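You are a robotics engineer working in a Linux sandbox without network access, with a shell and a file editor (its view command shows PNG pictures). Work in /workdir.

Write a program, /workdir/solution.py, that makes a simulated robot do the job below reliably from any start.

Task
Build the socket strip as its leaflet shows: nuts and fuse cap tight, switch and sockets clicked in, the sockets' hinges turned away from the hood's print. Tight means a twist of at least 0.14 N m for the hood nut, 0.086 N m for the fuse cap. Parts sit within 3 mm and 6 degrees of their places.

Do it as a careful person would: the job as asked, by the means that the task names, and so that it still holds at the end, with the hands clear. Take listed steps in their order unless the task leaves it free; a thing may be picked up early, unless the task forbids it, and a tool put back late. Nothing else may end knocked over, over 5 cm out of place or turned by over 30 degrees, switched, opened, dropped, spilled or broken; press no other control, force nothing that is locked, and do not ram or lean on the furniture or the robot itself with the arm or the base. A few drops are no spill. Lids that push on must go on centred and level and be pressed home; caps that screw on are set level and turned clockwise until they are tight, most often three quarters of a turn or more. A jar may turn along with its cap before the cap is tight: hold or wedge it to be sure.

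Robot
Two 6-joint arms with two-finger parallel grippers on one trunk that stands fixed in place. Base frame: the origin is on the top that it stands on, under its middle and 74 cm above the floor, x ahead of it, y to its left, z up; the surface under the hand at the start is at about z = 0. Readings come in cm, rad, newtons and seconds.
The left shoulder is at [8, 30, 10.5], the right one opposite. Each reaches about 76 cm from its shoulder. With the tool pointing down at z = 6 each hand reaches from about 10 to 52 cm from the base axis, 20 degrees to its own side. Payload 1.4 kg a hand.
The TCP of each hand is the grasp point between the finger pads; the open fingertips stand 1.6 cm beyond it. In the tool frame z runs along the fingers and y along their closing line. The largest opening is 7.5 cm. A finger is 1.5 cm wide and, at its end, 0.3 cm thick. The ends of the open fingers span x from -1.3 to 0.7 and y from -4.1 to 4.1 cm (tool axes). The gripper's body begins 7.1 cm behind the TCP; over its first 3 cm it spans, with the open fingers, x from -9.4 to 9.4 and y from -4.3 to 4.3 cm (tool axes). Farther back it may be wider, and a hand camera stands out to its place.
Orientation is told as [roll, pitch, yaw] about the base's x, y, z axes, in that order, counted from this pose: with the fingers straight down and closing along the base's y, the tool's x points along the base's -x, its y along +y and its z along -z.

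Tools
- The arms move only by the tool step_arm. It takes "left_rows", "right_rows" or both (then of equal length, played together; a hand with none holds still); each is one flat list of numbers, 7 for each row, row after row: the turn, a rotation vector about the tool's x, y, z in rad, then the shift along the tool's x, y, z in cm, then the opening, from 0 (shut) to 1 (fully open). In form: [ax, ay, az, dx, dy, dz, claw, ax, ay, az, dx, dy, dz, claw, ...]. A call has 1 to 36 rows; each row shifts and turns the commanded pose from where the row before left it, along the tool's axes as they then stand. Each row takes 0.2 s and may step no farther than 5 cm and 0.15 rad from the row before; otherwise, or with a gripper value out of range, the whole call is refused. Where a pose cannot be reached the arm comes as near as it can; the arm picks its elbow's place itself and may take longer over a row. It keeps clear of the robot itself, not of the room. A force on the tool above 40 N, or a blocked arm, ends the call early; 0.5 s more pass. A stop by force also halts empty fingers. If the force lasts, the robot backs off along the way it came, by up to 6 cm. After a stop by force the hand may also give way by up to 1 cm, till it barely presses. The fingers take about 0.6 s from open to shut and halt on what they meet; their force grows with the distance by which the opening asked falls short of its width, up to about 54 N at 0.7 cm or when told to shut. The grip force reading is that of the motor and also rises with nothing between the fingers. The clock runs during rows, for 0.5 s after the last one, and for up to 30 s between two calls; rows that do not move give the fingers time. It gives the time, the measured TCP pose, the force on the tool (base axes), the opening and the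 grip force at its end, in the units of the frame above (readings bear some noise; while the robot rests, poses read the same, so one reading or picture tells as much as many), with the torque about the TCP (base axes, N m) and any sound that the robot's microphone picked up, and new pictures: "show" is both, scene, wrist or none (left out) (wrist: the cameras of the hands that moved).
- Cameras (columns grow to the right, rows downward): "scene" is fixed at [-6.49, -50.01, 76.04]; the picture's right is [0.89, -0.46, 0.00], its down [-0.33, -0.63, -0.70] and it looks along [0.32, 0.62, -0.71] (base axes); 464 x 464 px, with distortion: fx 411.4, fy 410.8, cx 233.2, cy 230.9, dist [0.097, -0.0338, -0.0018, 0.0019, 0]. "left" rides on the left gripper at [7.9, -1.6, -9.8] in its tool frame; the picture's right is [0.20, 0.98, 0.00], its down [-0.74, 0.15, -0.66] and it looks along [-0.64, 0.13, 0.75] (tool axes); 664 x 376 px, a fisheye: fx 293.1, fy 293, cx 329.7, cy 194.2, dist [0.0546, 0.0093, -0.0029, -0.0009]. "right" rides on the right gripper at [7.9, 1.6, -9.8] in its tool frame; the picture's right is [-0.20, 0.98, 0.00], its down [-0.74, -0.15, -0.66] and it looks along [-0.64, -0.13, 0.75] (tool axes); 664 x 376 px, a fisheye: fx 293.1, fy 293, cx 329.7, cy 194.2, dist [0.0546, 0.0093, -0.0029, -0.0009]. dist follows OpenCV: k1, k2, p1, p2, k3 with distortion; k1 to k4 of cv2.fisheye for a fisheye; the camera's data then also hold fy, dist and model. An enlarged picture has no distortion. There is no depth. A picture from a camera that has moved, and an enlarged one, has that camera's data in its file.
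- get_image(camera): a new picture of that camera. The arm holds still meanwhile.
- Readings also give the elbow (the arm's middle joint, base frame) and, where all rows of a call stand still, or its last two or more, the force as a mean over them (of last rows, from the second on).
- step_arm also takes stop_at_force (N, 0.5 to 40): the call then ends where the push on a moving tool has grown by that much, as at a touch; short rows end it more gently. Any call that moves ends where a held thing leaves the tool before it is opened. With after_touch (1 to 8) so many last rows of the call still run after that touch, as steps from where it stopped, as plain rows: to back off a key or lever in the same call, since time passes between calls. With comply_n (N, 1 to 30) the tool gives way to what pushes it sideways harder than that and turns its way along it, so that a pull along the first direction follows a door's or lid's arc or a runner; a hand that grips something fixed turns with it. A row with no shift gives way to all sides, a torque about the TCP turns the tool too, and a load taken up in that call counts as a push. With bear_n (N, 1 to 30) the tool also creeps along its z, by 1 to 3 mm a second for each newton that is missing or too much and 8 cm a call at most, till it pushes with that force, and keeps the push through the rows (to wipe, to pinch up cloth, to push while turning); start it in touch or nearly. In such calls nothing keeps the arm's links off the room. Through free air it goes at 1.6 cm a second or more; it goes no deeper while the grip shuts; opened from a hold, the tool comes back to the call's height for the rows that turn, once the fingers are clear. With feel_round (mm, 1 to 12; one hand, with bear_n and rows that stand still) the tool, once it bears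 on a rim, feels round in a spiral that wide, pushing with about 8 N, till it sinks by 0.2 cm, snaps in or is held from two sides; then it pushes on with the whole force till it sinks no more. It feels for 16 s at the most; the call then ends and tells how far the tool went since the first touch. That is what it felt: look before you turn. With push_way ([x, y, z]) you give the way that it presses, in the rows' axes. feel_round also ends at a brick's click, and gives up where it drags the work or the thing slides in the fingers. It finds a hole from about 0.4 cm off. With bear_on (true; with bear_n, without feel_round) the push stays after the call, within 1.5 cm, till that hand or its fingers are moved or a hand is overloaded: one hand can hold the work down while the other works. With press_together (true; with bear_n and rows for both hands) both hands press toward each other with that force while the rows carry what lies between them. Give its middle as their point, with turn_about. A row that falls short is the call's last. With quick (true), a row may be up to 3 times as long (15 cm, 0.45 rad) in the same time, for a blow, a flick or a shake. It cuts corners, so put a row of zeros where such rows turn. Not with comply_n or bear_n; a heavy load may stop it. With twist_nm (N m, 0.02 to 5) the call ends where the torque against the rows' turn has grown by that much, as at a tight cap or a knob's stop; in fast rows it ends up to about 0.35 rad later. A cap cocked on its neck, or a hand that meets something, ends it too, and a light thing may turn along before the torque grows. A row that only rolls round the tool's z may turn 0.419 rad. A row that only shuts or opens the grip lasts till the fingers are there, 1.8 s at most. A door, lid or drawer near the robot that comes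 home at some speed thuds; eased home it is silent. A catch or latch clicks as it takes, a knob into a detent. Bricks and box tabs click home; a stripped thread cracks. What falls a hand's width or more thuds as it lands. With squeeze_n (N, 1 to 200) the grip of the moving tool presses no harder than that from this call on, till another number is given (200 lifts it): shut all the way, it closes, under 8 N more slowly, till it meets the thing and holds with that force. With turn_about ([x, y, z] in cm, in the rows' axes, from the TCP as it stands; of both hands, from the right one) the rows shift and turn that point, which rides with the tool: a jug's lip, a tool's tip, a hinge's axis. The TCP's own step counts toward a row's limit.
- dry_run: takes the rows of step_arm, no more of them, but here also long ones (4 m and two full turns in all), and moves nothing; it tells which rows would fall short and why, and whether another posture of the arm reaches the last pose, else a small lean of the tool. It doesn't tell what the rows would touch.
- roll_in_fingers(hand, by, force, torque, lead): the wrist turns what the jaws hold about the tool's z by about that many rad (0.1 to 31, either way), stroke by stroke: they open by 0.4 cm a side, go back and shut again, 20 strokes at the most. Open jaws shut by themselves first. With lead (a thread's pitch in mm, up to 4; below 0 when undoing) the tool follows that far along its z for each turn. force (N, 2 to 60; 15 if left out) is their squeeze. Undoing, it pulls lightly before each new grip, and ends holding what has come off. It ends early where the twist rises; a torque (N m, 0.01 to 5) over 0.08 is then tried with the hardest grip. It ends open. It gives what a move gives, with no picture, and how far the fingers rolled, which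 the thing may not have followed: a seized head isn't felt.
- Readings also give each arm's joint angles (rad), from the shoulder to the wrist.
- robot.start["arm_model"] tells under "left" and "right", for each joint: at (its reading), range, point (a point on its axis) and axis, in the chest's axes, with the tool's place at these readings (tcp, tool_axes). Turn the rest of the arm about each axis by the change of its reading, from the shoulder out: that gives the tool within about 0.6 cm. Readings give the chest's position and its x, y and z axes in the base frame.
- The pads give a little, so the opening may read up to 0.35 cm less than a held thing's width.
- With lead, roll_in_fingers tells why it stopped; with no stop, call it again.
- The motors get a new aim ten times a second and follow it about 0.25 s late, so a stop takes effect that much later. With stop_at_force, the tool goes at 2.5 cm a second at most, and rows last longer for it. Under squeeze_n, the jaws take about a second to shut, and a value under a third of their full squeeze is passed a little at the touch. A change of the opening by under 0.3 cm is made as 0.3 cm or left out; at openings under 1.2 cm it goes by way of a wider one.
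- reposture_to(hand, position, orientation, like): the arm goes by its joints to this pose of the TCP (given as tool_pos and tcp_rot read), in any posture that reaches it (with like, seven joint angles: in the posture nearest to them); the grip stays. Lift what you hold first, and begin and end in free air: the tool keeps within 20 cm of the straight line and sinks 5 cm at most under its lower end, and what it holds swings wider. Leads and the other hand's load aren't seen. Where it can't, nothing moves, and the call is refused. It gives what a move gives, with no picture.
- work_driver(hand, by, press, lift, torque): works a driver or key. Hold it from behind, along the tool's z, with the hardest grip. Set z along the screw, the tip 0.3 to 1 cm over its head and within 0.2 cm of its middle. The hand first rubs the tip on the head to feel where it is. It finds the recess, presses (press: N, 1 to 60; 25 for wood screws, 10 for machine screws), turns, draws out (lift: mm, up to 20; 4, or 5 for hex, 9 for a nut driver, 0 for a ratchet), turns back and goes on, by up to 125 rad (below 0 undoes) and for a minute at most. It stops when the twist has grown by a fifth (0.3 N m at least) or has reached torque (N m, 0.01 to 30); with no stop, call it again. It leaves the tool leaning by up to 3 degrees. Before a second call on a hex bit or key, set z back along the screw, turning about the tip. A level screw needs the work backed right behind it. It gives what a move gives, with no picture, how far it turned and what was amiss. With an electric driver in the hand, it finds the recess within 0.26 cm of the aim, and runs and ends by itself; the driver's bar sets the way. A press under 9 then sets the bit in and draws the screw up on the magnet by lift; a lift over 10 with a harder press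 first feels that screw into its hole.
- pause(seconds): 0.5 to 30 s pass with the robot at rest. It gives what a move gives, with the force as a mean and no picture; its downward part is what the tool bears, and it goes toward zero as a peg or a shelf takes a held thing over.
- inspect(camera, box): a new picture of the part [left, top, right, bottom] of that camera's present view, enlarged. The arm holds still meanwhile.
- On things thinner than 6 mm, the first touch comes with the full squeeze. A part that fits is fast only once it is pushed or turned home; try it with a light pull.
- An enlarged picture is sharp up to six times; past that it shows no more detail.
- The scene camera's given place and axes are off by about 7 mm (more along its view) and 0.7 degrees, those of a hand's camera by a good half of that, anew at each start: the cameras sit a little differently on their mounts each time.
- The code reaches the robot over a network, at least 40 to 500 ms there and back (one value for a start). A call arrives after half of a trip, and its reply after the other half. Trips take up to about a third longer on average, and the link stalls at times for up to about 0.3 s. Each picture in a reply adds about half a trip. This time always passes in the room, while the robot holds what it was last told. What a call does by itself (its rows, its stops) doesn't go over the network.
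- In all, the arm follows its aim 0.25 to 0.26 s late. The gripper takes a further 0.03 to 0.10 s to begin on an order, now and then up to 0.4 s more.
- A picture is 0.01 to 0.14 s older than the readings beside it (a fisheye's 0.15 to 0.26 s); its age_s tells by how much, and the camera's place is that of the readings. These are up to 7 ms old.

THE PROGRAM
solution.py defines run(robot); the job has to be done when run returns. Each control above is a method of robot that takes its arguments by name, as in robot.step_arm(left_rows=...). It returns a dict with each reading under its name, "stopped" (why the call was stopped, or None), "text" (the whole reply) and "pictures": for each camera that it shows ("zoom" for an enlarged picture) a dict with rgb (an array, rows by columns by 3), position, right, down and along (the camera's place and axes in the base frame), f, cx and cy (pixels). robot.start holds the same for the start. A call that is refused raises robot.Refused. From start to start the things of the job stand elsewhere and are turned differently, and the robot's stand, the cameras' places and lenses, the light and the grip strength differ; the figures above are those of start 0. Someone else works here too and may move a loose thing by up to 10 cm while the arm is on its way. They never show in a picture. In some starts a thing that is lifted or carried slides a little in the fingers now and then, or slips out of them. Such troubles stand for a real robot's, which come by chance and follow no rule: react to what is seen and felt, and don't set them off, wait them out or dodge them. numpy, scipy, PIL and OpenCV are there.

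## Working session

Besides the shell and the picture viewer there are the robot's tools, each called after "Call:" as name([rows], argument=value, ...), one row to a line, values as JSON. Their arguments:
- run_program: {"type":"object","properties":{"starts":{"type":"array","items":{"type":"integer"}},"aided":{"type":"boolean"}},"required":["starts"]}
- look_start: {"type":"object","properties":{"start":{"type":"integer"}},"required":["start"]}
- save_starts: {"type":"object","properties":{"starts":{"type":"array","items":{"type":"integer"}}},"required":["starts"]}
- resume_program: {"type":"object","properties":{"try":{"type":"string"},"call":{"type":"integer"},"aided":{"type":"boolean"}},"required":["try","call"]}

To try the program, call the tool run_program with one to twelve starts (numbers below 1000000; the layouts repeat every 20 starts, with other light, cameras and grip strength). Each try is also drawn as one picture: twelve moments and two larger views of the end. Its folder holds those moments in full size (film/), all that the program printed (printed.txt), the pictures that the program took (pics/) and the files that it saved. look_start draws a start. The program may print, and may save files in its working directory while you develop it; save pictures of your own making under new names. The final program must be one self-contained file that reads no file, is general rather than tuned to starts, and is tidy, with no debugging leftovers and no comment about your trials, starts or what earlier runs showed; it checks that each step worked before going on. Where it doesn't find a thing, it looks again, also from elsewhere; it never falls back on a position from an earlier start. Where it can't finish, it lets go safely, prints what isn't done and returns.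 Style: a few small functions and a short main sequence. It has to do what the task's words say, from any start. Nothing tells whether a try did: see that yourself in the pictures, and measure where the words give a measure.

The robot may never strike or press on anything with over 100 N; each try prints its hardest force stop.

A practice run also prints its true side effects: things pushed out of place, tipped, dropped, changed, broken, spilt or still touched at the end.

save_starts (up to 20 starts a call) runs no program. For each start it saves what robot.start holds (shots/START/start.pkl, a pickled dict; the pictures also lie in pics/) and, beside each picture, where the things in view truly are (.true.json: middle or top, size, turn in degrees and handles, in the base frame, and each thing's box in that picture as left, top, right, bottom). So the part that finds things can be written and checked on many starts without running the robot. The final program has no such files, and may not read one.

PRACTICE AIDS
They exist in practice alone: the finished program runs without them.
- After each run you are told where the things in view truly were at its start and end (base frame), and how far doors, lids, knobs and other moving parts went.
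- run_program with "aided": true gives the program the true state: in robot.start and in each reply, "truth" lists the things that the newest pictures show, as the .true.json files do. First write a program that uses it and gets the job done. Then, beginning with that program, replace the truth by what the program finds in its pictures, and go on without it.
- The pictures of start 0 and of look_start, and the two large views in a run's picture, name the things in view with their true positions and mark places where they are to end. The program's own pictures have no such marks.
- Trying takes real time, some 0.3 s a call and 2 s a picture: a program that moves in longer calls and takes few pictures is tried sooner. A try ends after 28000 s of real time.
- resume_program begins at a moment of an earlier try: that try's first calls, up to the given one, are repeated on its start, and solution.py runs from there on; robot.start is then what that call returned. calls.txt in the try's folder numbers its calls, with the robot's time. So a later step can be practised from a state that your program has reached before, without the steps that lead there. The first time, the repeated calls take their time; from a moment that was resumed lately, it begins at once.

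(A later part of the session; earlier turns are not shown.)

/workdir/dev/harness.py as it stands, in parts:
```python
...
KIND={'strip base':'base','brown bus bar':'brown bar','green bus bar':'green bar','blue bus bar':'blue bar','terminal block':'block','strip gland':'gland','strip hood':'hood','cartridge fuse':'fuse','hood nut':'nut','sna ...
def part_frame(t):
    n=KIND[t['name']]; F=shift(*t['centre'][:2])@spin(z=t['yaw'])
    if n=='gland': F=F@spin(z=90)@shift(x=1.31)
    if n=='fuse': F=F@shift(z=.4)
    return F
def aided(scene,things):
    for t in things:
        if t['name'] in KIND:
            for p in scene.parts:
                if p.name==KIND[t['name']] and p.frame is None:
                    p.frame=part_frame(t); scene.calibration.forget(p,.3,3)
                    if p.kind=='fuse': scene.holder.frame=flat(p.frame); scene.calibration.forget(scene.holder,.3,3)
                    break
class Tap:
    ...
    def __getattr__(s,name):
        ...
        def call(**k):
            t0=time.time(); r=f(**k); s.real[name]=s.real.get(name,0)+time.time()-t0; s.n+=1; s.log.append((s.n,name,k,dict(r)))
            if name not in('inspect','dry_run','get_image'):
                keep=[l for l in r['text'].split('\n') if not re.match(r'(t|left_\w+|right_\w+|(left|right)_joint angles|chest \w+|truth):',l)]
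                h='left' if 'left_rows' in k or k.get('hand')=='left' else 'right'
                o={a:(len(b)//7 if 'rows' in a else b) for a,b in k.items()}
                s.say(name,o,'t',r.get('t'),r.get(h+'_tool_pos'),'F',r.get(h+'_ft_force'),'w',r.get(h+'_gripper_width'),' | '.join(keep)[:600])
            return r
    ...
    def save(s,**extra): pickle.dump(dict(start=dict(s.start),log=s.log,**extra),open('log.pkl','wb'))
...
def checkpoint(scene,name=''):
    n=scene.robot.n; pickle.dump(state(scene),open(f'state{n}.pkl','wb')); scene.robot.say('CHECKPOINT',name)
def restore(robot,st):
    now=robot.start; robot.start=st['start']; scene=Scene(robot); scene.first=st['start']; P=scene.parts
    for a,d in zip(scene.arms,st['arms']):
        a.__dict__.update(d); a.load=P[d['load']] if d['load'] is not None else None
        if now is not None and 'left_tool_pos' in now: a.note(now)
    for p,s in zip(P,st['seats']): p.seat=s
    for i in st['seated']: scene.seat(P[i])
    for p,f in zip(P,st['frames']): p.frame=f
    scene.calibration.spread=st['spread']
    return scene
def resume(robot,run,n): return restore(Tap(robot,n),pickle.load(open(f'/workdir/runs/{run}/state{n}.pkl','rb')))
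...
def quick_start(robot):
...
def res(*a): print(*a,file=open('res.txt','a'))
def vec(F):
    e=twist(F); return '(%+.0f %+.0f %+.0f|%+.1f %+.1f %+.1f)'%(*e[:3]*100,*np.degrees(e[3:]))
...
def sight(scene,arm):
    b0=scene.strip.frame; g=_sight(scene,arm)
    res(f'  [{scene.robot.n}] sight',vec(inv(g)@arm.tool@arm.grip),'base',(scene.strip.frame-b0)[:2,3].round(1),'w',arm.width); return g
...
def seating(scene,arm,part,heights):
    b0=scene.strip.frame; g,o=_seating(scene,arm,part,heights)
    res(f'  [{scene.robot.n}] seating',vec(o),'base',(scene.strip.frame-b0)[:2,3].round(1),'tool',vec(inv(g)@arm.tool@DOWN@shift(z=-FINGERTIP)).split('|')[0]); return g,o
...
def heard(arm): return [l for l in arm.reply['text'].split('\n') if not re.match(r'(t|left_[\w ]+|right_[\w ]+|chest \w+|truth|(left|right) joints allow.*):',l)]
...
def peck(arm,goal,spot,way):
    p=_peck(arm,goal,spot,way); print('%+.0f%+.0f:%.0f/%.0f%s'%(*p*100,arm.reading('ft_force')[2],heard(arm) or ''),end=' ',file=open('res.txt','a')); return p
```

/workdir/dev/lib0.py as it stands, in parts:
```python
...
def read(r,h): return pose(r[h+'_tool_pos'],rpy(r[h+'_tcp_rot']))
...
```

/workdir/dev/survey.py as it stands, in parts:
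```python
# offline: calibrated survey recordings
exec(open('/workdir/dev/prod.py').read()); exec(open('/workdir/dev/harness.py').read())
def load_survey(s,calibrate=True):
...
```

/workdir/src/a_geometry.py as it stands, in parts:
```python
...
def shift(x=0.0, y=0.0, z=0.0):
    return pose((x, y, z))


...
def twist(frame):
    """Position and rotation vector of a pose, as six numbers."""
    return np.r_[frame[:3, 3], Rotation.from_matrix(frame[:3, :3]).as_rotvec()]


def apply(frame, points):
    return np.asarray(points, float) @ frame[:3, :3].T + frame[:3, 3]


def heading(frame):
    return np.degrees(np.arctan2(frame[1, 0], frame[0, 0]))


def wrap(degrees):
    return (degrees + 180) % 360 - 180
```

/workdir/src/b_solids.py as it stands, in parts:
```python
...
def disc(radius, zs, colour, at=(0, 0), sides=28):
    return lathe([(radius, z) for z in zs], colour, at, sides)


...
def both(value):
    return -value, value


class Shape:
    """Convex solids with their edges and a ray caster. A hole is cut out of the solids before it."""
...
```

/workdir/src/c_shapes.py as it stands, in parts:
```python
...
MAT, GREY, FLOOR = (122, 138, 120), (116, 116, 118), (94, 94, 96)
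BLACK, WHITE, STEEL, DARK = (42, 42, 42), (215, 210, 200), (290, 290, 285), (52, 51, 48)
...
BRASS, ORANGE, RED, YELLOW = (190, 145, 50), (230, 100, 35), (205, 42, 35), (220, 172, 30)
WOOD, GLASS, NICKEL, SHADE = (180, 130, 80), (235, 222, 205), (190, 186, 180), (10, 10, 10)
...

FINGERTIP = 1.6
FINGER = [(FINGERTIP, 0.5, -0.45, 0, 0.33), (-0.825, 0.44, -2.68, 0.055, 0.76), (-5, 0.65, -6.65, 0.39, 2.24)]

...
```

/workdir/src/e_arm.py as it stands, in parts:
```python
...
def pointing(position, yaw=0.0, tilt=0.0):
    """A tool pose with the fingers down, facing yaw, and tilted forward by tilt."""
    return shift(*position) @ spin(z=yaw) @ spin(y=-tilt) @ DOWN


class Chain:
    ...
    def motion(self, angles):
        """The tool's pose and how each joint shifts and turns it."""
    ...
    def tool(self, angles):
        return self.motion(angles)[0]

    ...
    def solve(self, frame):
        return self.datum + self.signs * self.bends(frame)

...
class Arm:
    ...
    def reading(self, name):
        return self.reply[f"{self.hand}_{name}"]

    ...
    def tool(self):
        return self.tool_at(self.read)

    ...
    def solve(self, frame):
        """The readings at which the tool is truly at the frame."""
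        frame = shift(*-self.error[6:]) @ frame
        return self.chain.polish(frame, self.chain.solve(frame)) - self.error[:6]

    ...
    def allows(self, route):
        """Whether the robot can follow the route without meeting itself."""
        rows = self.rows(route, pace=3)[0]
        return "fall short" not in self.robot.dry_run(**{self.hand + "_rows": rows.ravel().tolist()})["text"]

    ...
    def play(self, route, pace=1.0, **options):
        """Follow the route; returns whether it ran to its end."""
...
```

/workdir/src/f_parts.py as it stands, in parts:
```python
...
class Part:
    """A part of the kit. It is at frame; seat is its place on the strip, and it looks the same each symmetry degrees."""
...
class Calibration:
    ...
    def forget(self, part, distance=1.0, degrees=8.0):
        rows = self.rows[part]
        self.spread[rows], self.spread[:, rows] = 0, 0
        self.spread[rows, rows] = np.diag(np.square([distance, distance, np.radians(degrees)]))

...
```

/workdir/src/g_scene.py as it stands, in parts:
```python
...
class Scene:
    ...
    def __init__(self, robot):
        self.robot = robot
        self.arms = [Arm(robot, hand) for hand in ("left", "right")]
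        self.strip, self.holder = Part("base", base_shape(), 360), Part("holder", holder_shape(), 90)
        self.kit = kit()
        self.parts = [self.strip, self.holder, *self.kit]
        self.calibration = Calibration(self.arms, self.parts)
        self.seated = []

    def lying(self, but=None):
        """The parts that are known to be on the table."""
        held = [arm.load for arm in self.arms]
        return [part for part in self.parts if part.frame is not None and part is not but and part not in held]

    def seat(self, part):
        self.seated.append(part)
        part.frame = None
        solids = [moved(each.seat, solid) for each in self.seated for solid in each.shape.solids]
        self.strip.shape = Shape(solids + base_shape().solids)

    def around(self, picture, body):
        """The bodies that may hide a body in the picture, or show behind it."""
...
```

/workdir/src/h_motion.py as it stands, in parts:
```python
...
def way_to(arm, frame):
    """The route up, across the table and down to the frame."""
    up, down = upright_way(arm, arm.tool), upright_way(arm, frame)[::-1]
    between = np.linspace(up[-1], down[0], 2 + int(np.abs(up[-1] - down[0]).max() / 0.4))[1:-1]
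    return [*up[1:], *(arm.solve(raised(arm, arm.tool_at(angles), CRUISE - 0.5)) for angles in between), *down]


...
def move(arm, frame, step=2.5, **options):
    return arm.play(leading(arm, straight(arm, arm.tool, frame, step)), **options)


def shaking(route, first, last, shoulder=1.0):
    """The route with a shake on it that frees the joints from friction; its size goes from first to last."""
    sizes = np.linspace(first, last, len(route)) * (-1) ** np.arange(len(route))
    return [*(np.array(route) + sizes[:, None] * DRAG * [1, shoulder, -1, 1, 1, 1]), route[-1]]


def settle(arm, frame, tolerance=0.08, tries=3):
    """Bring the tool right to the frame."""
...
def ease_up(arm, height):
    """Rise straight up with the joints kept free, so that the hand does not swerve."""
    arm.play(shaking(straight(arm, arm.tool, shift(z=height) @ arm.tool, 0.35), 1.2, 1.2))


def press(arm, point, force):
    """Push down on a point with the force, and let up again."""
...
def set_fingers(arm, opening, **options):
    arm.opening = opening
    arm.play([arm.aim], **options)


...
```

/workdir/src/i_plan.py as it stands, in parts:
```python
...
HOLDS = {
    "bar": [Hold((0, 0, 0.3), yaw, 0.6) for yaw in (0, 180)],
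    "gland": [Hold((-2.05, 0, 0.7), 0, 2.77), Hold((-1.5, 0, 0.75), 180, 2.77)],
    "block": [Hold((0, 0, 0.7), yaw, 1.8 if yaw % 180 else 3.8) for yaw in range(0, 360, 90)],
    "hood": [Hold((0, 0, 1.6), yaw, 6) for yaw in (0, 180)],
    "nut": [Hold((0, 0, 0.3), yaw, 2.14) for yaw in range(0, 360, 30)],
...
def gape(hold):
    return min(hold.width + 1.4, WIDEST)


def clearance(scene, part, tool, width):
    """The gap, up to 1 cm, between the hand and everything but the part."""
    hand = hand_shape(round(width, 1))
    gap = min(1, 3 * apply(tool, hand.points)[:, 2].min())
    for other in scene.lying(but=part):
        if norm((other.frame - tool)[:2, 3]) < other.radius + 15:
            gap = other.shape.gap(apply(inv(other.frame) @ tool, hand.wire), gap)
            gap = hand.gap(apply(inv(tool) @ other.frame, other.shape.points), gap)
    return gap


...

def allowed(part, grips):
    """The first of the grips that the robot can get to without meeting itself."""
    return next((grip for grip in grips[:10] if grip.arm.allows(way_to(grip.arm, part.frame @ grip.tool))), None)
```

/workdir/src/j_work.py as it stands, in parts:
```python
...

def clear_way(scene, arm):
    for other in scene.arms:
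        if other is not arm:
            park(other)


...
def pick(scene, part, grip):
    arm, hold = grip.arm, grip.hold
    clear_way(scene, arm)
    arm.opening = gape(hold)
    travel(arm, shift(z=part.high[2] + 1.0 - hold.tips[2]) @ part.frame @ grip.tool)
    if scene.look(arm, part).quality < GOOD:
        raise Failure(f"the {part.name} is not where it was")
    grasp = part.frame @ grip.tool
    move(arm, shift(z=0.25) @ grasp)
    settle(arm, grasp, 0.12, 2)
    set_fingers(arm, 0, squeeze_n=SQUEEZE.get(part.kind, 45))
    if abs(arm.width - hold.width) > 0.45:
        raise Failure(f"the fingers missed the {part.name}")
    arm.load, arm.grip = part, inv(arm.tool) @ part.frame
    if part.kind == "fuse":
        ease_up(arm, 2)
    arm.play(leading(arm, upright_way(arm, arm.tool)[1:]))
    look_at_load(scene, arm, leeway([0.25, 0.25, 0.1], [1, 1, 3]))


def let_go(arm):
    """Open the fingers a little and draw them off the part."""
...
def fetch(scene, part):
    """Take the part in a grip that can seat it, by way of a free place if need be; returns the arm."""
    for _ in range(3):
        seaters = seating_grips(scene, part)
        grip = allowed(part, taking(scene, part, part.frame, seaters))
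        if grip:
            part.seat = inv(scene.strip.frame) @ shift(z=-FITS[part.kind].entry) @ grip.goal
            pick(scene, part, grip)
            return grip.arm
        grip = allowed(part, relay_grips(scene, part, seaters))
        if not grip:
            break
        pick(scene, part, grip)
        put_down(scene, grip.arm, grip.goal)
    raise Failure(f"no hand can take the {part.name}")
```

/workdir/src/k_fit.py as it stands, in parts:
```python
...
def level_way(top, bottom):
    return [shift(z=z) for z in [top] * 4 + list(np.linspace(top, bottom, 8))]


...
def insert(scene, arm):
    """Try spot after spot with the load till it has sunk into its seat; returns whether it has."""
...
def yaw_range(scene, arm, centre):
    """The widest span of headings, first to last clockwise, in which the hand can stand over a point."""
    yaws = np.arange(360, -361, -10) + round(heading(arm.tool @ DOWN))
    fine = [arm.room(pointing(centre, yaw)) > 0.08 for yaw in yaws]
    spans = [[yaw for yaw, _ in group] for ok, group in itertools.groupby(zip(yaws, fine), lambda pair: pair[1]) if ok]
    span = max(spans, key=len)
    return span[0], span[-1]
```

```bash
cd /workdir
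python3 - <<'E'
import re
p='src/c_shapes.py'; s=open(p).read()
s=s.replace('''FINGERTIP = 1.6
''','''def board(x, ys, z):
    """A leaflet that leans back by 30 degrees from its lower edge."""
    return Solid(np.array([(x + dx, y, z + dz) for y in ys for dx, dz in ((0, 0), (17.3, 0), (17.3, 30))]), WHITE)


def leaflet_shape():
    """The leaflet on its wooden foot; the middle of the foot's front is the origin of the workplace."""
    return Shape([box((0, 20), both(21.6), (0, 2.8), WOOD), board(0.5, both(21), 2.8)])


def neighbour_shapes():
    """What stands beside the workplace: a leaflet and the scrap tray on the left, another kit on the right."""
    return [Shape([solid]) for solid in (board(-11.3, (36.8, 80), 0), box((-38.5, -24.5), (36, 49.5), (0, 4), YELLOW),
                                         box((-35, -7), (-60, -35), (0, 2.5), GREY), box((0, 20), (-80, -44), (0, 9), WOOD))]


def mount_shapes():
    """The robot's pole and the plates under its arms."""
    return [Shape([disc(4.9, (0, 8), DARK, sides=12), disc(2.5, (8, 50), DARK, sides=8)]),
            *(Shape([box((2.4, 9.4), (y - 10, y + 10), (0, 0.4), DARK)]) for y in both(30))]


FINGERTIP = 1.6
''')
open(p,'w').write(s)
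p='src/g_scene.py'; s=open(p).read()
s=s.replace('''        self.seated = []

''','''        self.seated = []
        self.fixtures = [Part("mount", shape, 360) for shape in mount_shapes()]
        for fixture in self.fixtures:
            fixture.frame = shift()

    def add_workplace(self, frame):
        for shape in [leaflet_shape(), *neighbour_shapes()]:
            self.fixtures.append(Part("fixture", shape, 360))
            self.fixtures[-1].frame = frame

    def obstacles(self, but):
        return self.lying(but) + self.fixtures

''')
open(p,'w').write(s)
p='src/i_plan.py'; s=open(p).read()
s=s.replace('''    for other in scene.lying(but=part):
        if norm((other.frame - tool)[:2, 3]) < other.radius + 15:''','''    for other in scene.obstacles(but=part):
        if other.shape.gap(apply(inv(other.frame), tool[None, :3, 3]), 17) < 17:''')
s=s.replace('''    for other in scene.lying(but=part):
        local''','''    for other in scene.obstacles(but=part):
        local''')
s=s.replace('''def allowed(part, grips):
    """The first of the grips that the robot can get to without meeting itself."""
    return next((grip for grip in grips[:10] if grip.arm.allows(way_to(grip.arm, part.frame @ grip.tool))), None)''','''def allowed(scene, part, grips):
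    """The first of the grips that the robot can get to without meeting itself."""
    for grip in grips[:10]:
        clear_way(scene, grip.arm)
        if grip.arm.allows(way_to(grip.arm, part.frame @ grip.tool)):
            return grip''')
open(p,'w').write(s)
p='src/j_work.py'; s=open(p).read()
s=s.replace('allowed(part,','allowed(scene, part,').replace('''    clear_way(scene, arm)
    arm.opening = gape(hold)''','''    arm.opening = gape(hold)''')
open(p,'w').write(s)
p='dev/harness.py'; s=open(p).read()
s=s.replace('''def aided(scene,things):
''','''def station(scene):
    x,y=scene.strip.frame[:2,3]
    if len(scene.fixtures)==3: scene.add_workplace(shift(49.6,6.3) if x<28 else shift(54.8,11.5 if y<17 else 21.5 if y<25 else 31.5))
def aided(scene,things):
    _aided(scene,things)
    if scene.strip.frame is not None: station(scene)
def _aided(scene,things):
''')
s=s.replace("    scene.calibration.spread=st['spread']\n","    scene.calibration.spread=st['spread']; station(scene)\n")
s=s.replace("r=f(**k); s.real[name]","r=f(**k); s.truth=r.get('truth') or getattr(s,'__dict__').get('truth'); s.real[name]")
s+='''
def tr(scene,part,near=None):
    """truth of the part and the strip from the newest picture"""
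    out=''; T=scene.robot.__dict__.get('truth') or []; near=apply(scene.strip.frame@part.seat,(0,0,0)) if near is None else near
    c=[t for t in T if KIND.get(t['name'])==part.name]
    for t in sorted(c,key=lambda t:norm(np.array(t['centre'])-near))[:1]: out+=f"T{t['centre']} z{t['foot_top_z']} yaw{t['yaw']:.0f} tilt{t['tilt']}"
    for t in T:
        if t['name']=='strip base': out+=f" B{t['centre'][:2]}{t['yaw']:.0f}"
    return out
'''
open(p,'w').write(s)
E
cat > dev/exp.py <<'E'
SKIP=['bar','gland','block']
def zlog(scene,arm,part): return vec(inv(scene.strip.frame@part.seat)@arm.tool@arm.grip)
def refresh(scene,part):
    T=scene.robot.get_image(camera='scene')['truth']
    for p in scene.lying():
        c=[part_frame(t) for t in T if KIND.get(t['name'])==p.name]
        c=[f for f in c if f[2,3]<1 and all(o is p or o.name!=p.name or norm((o.frame-f)[:2,3])>1 for o in scene.lying())]
        if c and p is not scene.strip and p.kind!='nut' and p.kind!='socket':
            f=min(c,key=lambda f:norm((f-p.frame)[:2,3]))
            if norm((f-p.frame)[:2,3])>1: res('moved',p.name); p.frame=f; scene.calibration.forget(p,.3,3)
def sounds(text): return [l for l in text.split('\n') if re.search('sound|click|crack|thud|stop',l)]
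def wrench(arm,point):
    m=arm.chain.motion(arm.read+arm.error[:6])[1]; w=np.linalg.solve(m.T,(arm.aim-arm.read)*STIFFNESS)
    return np.r_[w[:3],(w[3:]+np.cross(arm.tool[:3,3]-point,w[:3]))/100]
def strain(arm,angles,force):
    return arm.chain.motion(angles+arm.error[:6])[1][2]*-force/STIFFNESS
def assemble(scene):
    for part in scene.kit:
        if part in scene.seated or part.kind in SKIP: continue
        checkpoint(scene,part.name); refresh(scene,part)
        try: arm=fetch(scene,part)
        except Failure as e:
            res('FAIL',e)
            if part.kind=='hood': return
            continue
        checkpoint(scene,'held')
        ok=insert(scene,arm); res('  inserted',ok,zlog(scene,arm,part),heard(arm),tr(scene,part))
        if not ok and part.kind=='hood': return
        if part.kind in('nut','cap'):
            if not ok: g=sight(scene,arm); peck(arm,g,(0,0),level_way(FITS[part.kind].entry+.3,FITS[part.kind].entry-.7))
            sight(scene,arm); res('   ',tr(scene,part)); screw_test(scene,arm,part,part is not scene.kit[6] and DESTROY)
        elif part.kind=='socket':
            sight(scene,arm); res('   ',tr(scene,part))
            for F in (6,12,20,30):
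                s=sounds(press(arm,(arm.tool@arm.grip)[:3,3],F)); sight(scene,arm); res('  press',F,s,tr(scene,part))
                if part is scene.kit[-3]:
                    a=arm.tool; ease_up(arm,.7); f=arm.reading('ft_force'); sight(scene,arm); res('  pull',f,tr(scene,part)); settle(arm,a)
            let_go(arm)
        else: let_go(arm)
        if part.kind=='switch':
            for F in (10,22,36):
                g,off=seating(scene,arm,part,[0,.5]); res('   ',tr(scene,part)); yaw=heading(arm.tool@DOWN); set_fingers(arm,0,squeeze_n=10)
                top=pointing(apply(g,(0,0,2.42+FINGERTIP)),yaw); settle(arm,shift(z=1)@top); move(arm,shift(z=-.1)@top,.3)
                res('  press',F,sounds(press(arm,apply(arm.tool,(0,0,FINGERTIP)),F)),vec(inv(top)@arm.tool)); ease_up(arm,.7); set_fingers(arm,4.4)
                g,off=seating(scene,arm,part,[0,.5]); res('   ',tr(scene,part))
                grasp=pointing(apply(g,(0,0,1.83+FINGERTIP)),yaw); settle(arm,grasp); set_fingers(arm,0,squeeze_n=15); w=arm.width; ease_up(arm,.6)
                seating(scene,arm,part,[0,.5]); res('  pull w',w,arm.width,tr(scene,part)); settle(arm,grasp); set_fingers(arm,4.4); ease_up(arm,1.2)
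        seating(scene,arm,part,[-.5,0,.5,1]); res('   ',tr(scene,part))
        scene.seat(part)
def rest(robot):
    scene=quick_start(robot); T=scene.robot
    try: assemble(scene)
    except Failure as e: print('FAIL',e)
    finally: T.save(); res({k:round(v) for k,v in T.real.items()},'cpu',round(time.process_time()))

def stroke(scene,arm,part,g,off,F,span,down,chunks):
    hold=HOLDS[part.kind][0]
    c=g[:3,3]+[0,0,hold.tips[2]+FINGERTIP+max(off[2,3],0)]
    first,last=yaw_range(scene,arm,c); mid=(first+last)/2; half=min((first-last)/2,span/2)
    now=heading(arm.tool@DOWN); now=mid+wrap(now-mid)
    arm.play([arm.solve(pointing(c,y)) for y in np.linspace(now,mid+half,2+int(abs(now-mid-half)/8))])
    settle(arm,pointing(c,mid+half),.07,2); set_fingers(arm,0,squeeze_n=F); out=[f'{F}N down{down} w{arm.width} span{2*half:.0f}:']
    for chunk in np.split(np.linspace(mid+half,mid-half,25)[1:],chunks):
        r=[arm.solve(pointing(c,y)) for y in chunk]; r=[q+strain(arm,q,down) for q in r]
        arm.play(shaking(r,1.0,1.0) if span>90 else r)
        e=twist(inv(pointing(c,chunk[-1]))@arm.tool); w=wrench(arm,c)
        out.append('|%.0f w%+.2f r%+.2f F%+.0f%+.0f%+.0f %s'%((arm.aim-arm.read)[5]*1000,w[5],arm.reading('ft_torque')[2],*w[:3],sounds(arm.reply['text']) or ''))
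    arm.play([arm.read]); set_fingers(arm,hold.width+1.2); res('  ',*out)
    g,off=seating(scene,arm,part,[0,.35]); res('      ',tr(scene,part)); return g,off
def yaw_of(scene,part):
    m=re.search(r'yaw(-?\d+).* B\[.*\](-?\d+)',tr(scene,part)); return float(m[1])-float(m[2]) if m else np.nan
def screw_test(scene,arm,part,destroy):
    hold=HOLDS[part.kind][0]; arm.play([arm.read]); arm.load=None; set_fingers(arm,hold.width+1.2); checkpoint(scene,'screw')
    g,off=seating(scene,arm,part,[0,.35]); res('      ',tr(scene,part))
    for k in range(12):
        y0=yaw_of(scene,part); g,off=stroke(scene,arm,part,g,off,4,150,3,3)
        if k>1 and abs(wrap(yaw_of(scene,part)-y0))<60: break
    checkpoint(scene,'snug')
    for F in [6,9,13]+([18,25,40] if destroy else []): g,off=stroke(scene,arm,part,g,off,F,60,10,6)
    ease_up(arm,2.5)
E
cat > solution.py <<'E'
exec(open('/workdir/dev/prod.py').read()); exec(open('/workdir/dev/harness.py').read())
exec(open('/workdir/dev/exp.py').read())
def run(robot):
    global DESTROY
    x,y=[t for t in robot.start['truth'] if t['name']=='strip base'][0]['centre'][:2]
    DESTROY=True
    SKIP.extend(['fuse','cap','switch','socket'] if y>20 else ['nut','switch','socket'] if y>15 else ['nut','fuse','cap'] if y>12 else ['fuse','cap','socket'])
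    rest(robot)
E
python3 -c "
exec(open('/workdir/solution.py').read())
print('ok')"
```

```text
ok
```

Call:
run_program(starts=[15,3,14,10], aided=true)

```text
start 15: the program ran to its end; ended at 744 s after 365 calls; force stops 0; side effects: none; picture: runs/029_start15/film.png
truly, at the start (base frame, cm): strip base middle [31.2, 21.4, 2.9], turned -78.0 degrees; brown bus bar middle [12.5, 42.4, 0.7], turned 102.0 degrees; green bus bar middle [36.1, 49.5, 0.7], turned 12.0 degrees; blue bus bar middle [25.4, 42.8, 0.7], turned 175.0 degrees; terminal block middle [18.0, 14.3, 0.8], turned -124.0 degrees; strip gland middle [50.8, 42.0, 1.2], turned 177.0 degrees; strip hood middle [45.7, 18.1, 1.9], turned -101.0 degrees; cartridge fuse middle [42.5, 43.2, 2.0], turned -60.0 degrees; hood nut middle [44.0, -1.9, 0.6], turned 110.0 degrees; hood nut middle [21.1, 8.6, 0.6], turned 43.0 degrees; snap-in socket middle [13.2, 2.6, 1.8], turned -22.0 degrees; snap-in socket middle [22.6, 0.7, 1.8], turned 88.0 degrees; snap-in socket middle [36.9, -3.0, 1.8], turned -94.0 degrees; rocker switch middle [25.1, -7.0, 1.4], turned -20.0 degrees; fuse cap middle [29.4, 0.0, 0.8], turned -30.0 degrees; rail nut middle [40.3, -20.5, 0.9], turned -90.0 degrees
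truly, at the end (base frame, cm): strip base middle [31.3, 22.1, 2.9], turned -83.0 degrees; brown bus bar middle [12.5, 42.4, 0.7], turned 102.0 degrees; green bus bar middle [36.1, 49.5, 0.7], turned 12.0 degrees; blue bus bar middle [25.4, 42.8, 0.7], turned 175.0 degrees; terminal block middle [18.0, 14.3, 0.8], turned -124.0 degrees; strip gland middle [50.8, 42.0, 1.2], turned 177.0 degrees; strip hood middle [31.3, 22.1, 2.2], turned -83.0 degrees; cartridge fuse middle [42.5, 43.2, 2.0], turned -60.0 degrees; hood nut middle [29.6, 35.0, 4.8], turned -17.0 degrees; hood nut middle [30.3, -1.7, 1.0], turned -72.0 degrees; snap-in socket middle [13.2, 2.6, 1.8], turned -22.0 degrees; snap-in socket middle [22.6, 0.7, 1.8], turned 88.0 degrees; snap-in socket middle [36.9, -3.0, 1.8], turned -94.0 degrees; fuse cap middle [28.5, -1.5, 0.8], turned -26.0 degrees; socket lid middle [36.7, -3.0, 3.5], turned to -0.0 degrees (shut 0.0, open 115.0); socket lid middle [22.8, 0.6, 3.5], turned to -0.0 degrees (shut 0.0, open 115.0)
truly, parts that move: socket lid turns from 0 (shut) to 115 (open) degrees: -0 at the start, -0 to -0 on the way, -0 at the end; socket lid turns from 0 (shut) to 115 (open) degrees: -0 at the start, -0 to -0 on the way, -0 at the end; socket lid turns from 0 (shut) to 115 (open) degrees: -0 at the start, -0 to -0 on the way, -0 at the end; socket lid turns from 0 (shut) to 115 (open) degrees: -0 at the start, -0 to -0 on the way, -0 at the end

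start 3: the program ran to its end; ended at 78 s after 42 calls; force stops 0; side effects: none; picture: runs/029_start3/film.png
truly, at the start (base frame, cm): strip base middle [33.1, 19.3, 2.9], turned -86.0 degrees; brown bus bar middle [18.1, 44.5, 0.7], turned -2.0 degrees; green bus bar middle [17.8, 38.0, 0.7], turned 174.0 degrees; blue bus bar middle [39.7, 39.6, 0.7], turned 174.0 degrees; strip gland middle [48.9, 45.3, 1.2], turned 42.0 degrees; strip hood middle [45.4, 18.4, 1.9], turned -78.0 degrees; cartridge fuse middle [31.7, 45.0, 2.0], turned -99.0 degrees; hood nut middle [16.0, 21.2, 0.6], turned 15.0 degrees; hood nut middle [33.1, -2.4, 0.6], turned 57.0 degrees; snap-in socket middle [18.3, 9.2, 1.8], turned -19.0 degrees; snap-in socket middle [23.8, -5.3, 1.8], turned -88.0 degrees; snap-in socket middle [50.8, -7.2, 1.8], turned -151.0 degrees; rocker switch middle [22.7, 19.9, 1.4], turned -73.0 degrees; fuse cap middle [10.0, -0.8, 0.8], turned -109.0 degrees; rail nut middle [40.3, -20.5, 0.9], turned -90.0 degrees; cover nut middle [46.3, -23.5, 0.7], turned -90.0 degrees
truly, at the end (base frame, cm): strip base middle [32.9, 19.2, 2.9], turned -87.0 degrees; brown bus bar middle [18.1, 44.5, 0.7], turned -2.0 degrees; green bus bar middle [17.8, 38.0, 0.7], turned 174.0 degrees; blue bus bar middle [39.7, 39.6, 0.7], turned 174.0 degrees; terminal block middle [18.8, 31.9, 0.8], turned -34.0 degrees; strip gland middle [48.9, 45.3, 1.2], turned 42.0 degrees; strip hood middle [33.0, 19.1, 2.2], turned -87.0 degrees; cartridge fuse middle [31.7, 45.0, 2.0], turned -99.0 degrees; hood nut middle [33.1, -2.4, 0.6], turned 57.0 degrees; snap-in socket middle [18.3, 9.2, 1.8], turned -19.0 degrees; snap-in socket middle [23.8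, -5.3, 1.8], turned -88.0 degrees; snap-in socket middle [50.8, -7.2, 1.8], turned -151.0 degrees; rocker switch middle [22.7, 19.9, 1.4], turned -73.0 degrees; fuse cap middle [10.0, -0.8, 0.8], turned -109.0 degrees; socket lid middle [18.3, 9.0, 3.5], turned to -0.0 degrees (shut 0.0, open 115.0); mounting rail middle [29.8, -27.0, 0.4], turned 0.0 degrees
truly, parts that move: socket lid turns from 0 (shut) to 115 (open) degrees: -0 at the start, -0 to -0 on the way, -0 at the end; socket lid turns from 0 (shut) to 115 (open) degrees: -0 at the start, -0 to -0 on the way, -0 at the end; socket lid turns from 0 (shut) to 115 (open) degrees: -0 at the start, -0 to -0 on the way, -0 at the end
FAIL the strip is not where it was

start 14: the program ran to its end; ended at 61 s after 37 calls; force stops 0; side effects: none; picture: runs/029_start14/film.png
truly, at the start (base frame, cm): strip base middle [32.6, 12.3, 2.9], turned -88.0 degrees; brown bus bar middle [20.3, 36.8, 0.7], turned 17.0 degrees; green bus bar middle [18.5, 7.3, 0.7], turned -104.0 degrees; blue bus bar middle [29.7, 31.1, 0.7], turned -5.0 degrees; terminal block middle [25.3, 14.7, 0.8], turned 161.0 degrees; strip gland middle [35.1, 36.7, 1.2], turned -4.0 degrees; strip hood middle [44.7, 11.4, 1.9], turned -86.0 degrees; cartridge fuse middle [42.3, 36.0, 2.0], turned -86.0 degrees; hood nut middle [12.7, 2.8, 0.6], turned -46.0 degrees; hood nut middle [52.5, 4.3, 0.6], turned -86.0 degrees; snap-in socket middle [24.8, -19.6, 1.8], turned 174.0 degrees; snap-in socket middle [29.3, -11.8, 1.8], turned -110.0 degrees; snap-in socket middle [43.5, -16.5, 1.8], turned 129.0 degrees; rocker switch middle [13.1, 12.3, 1.4], turned -85.0 degrees; fuse cap middle [24.4, 25.6,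 0.8], turned -55.0 degrees; rail nut middle [40.3, -30.5, 0.9], turned -90.0 degrees
truly, at the end (base frame, cm): strip base middle [32.5, 12.2, 2.9], turned -88.0 degrees; brown bus bar middle [20.3, 36.8, 0.7], turned 17.0 degrees; green bus bar middle [18.5, 7.3, 0.7], turned -104.0 degrees; blue bus bar middle [29.7, 31.1, 0.7], turned -5.0 degrees; terminal block middle [25.3, 14.7, 0.8], turned 161.0 degrees; strip gland middle [35.1, 36.7, 1.2], turned -4.0 degrees; strip hood middle [32.6, 12.2, 2.2], turned -88.0 degrees; cartridge fuse middle [42.3, 36.0, 2.0], turned -86.0 degrees; hood nut middle [12.7, 2.8, 0.6], turned -46.0 degrees; hood nut middle [52.5, 4.3, 0.6], turned -86.0 degrees; snap-in socket middle [24.8, -19.6, 1.8], turned 174.0 degrees; snap-in socket middle [29.3, -11.8, 1.8], turned -110.0 degrees; snap-in socket middle [43.5, -16.5, 1.8], turned 129.0 degrees; rocker switch middle [13.1, 12.3, 1.4], turned -85.0 degrees; fuse cap middle [24.4, 25.6, 0.8], turned -55.0 degrees; mounting rail middle [29.8, -37.0, 0.4], turned 0.0 degrees
truly, parts that move: socket lid turns from 0 (shut) to 115 (open) degrees: -0 at the start, -0 to -0 on the way, -0 at the end
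FAIL the strip is not where it was

start 10: the program ran to its end; ended at 25 s after 17 calls; force stops 0; side effects: none; picture: runs/029_start10/film.png
truly, at the start (base frame, cm): strip base middle [31.8, 11.5, 2.9], turned -90.0 degrees; brown bus bar middle [22.2, 35.4, 0.7], turned 2.0 degrees; green bus bar middle [26.5, 39.8, 0.7], turned 0.0 degrees; blue bus bar middle [31.5, 30.3, 0.7], turned -4.0 degrees; terminal block middle [15.9, 8.3, 0.8], turned 13.0 degrees; strip gland middle [46.2, 30.1, 1.2], turned 177.0 degrees; strip hood middle [46.5, 6.4, 1.9], turned -98.0 degrees; cartridge fuse middle [52.3, 28.5, 2.0], turned -102.0 degrees; hood nut middle [24.3, -21.0, 0.6], turned -102.0 degrees; hood nut middle [20.0, 12.9, 0.6], turned 169.0 degrees; snap-in socket middle [15.5, -11.8, 1.8], turned 33.0 degrees; snap-in socket middle [34.9, -18.0, 1.8], turned -109.0 degrees; snap-in socket middle [23.1, 3.7, 1.8], turned 105.0 degrees; rocker switch middle [21.0, 23.7, 1.4], turned -112.0 degrees; fuse cap middle [24.6, 11.0, 0.8], turned 64.0 degrees; rail nut middle [40.3, -30.5, 0.9], turned -90.0 degrees
truly, at the end (base frame, cm): strip base middle [31.8, 11.5, 2.9], turned -90.0 degrees; brown bus bar middle [22.2, 35.4, 0.7], turned 2.0 degrees; green bus bar middle [26.5, 39.8, 0.7], turned 0.0 degrees; blue bus bar middle [31.5, 30.3, 0.7], turned -4.0 degrees; terminal block middle [15.9, 8.3, 0.8], turned 13.0 degrees; strip gland middle [46.2, 30.1, 1.2], turned 177.0 degrees; strip hood middle [46.5, 6.4, 1.9], turned -98.0 degrees; cartridge fuse middle [52.3, 28.5, 2.0], turned -102.0 degrees; hood nut middle [24.3, -21.0, 0.6], turned -102.0 degrees; hood nut middle [20.0, 12.9, 0.6], turned 169.0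 degrees; snap-in socket middle [15.5, -11.8, 1.8], turned 33.0 degrees; snap-in socket middle [34.9, -18.0, 1.8], turned -109.0 degrees; snap-in socket middle [23.1, 3.7, 1.8], turned 105.0 degrees; rocker switch middle [21.0, 23.7, 1.4], turned -112.0 degrees; fuse cap middle [24.6, 11.0, 0.8], turned 64.0 degrees; socket lid middle [23.3, 3.8, 3.5], turned to -0.0 degrees (shut 0.0, open 115.0)
truly, parts that move: socket lid turns from 0 (shut) to 115 (open) degrees: -0 at the start, -0 to -0 on the way, -0 at the end
```

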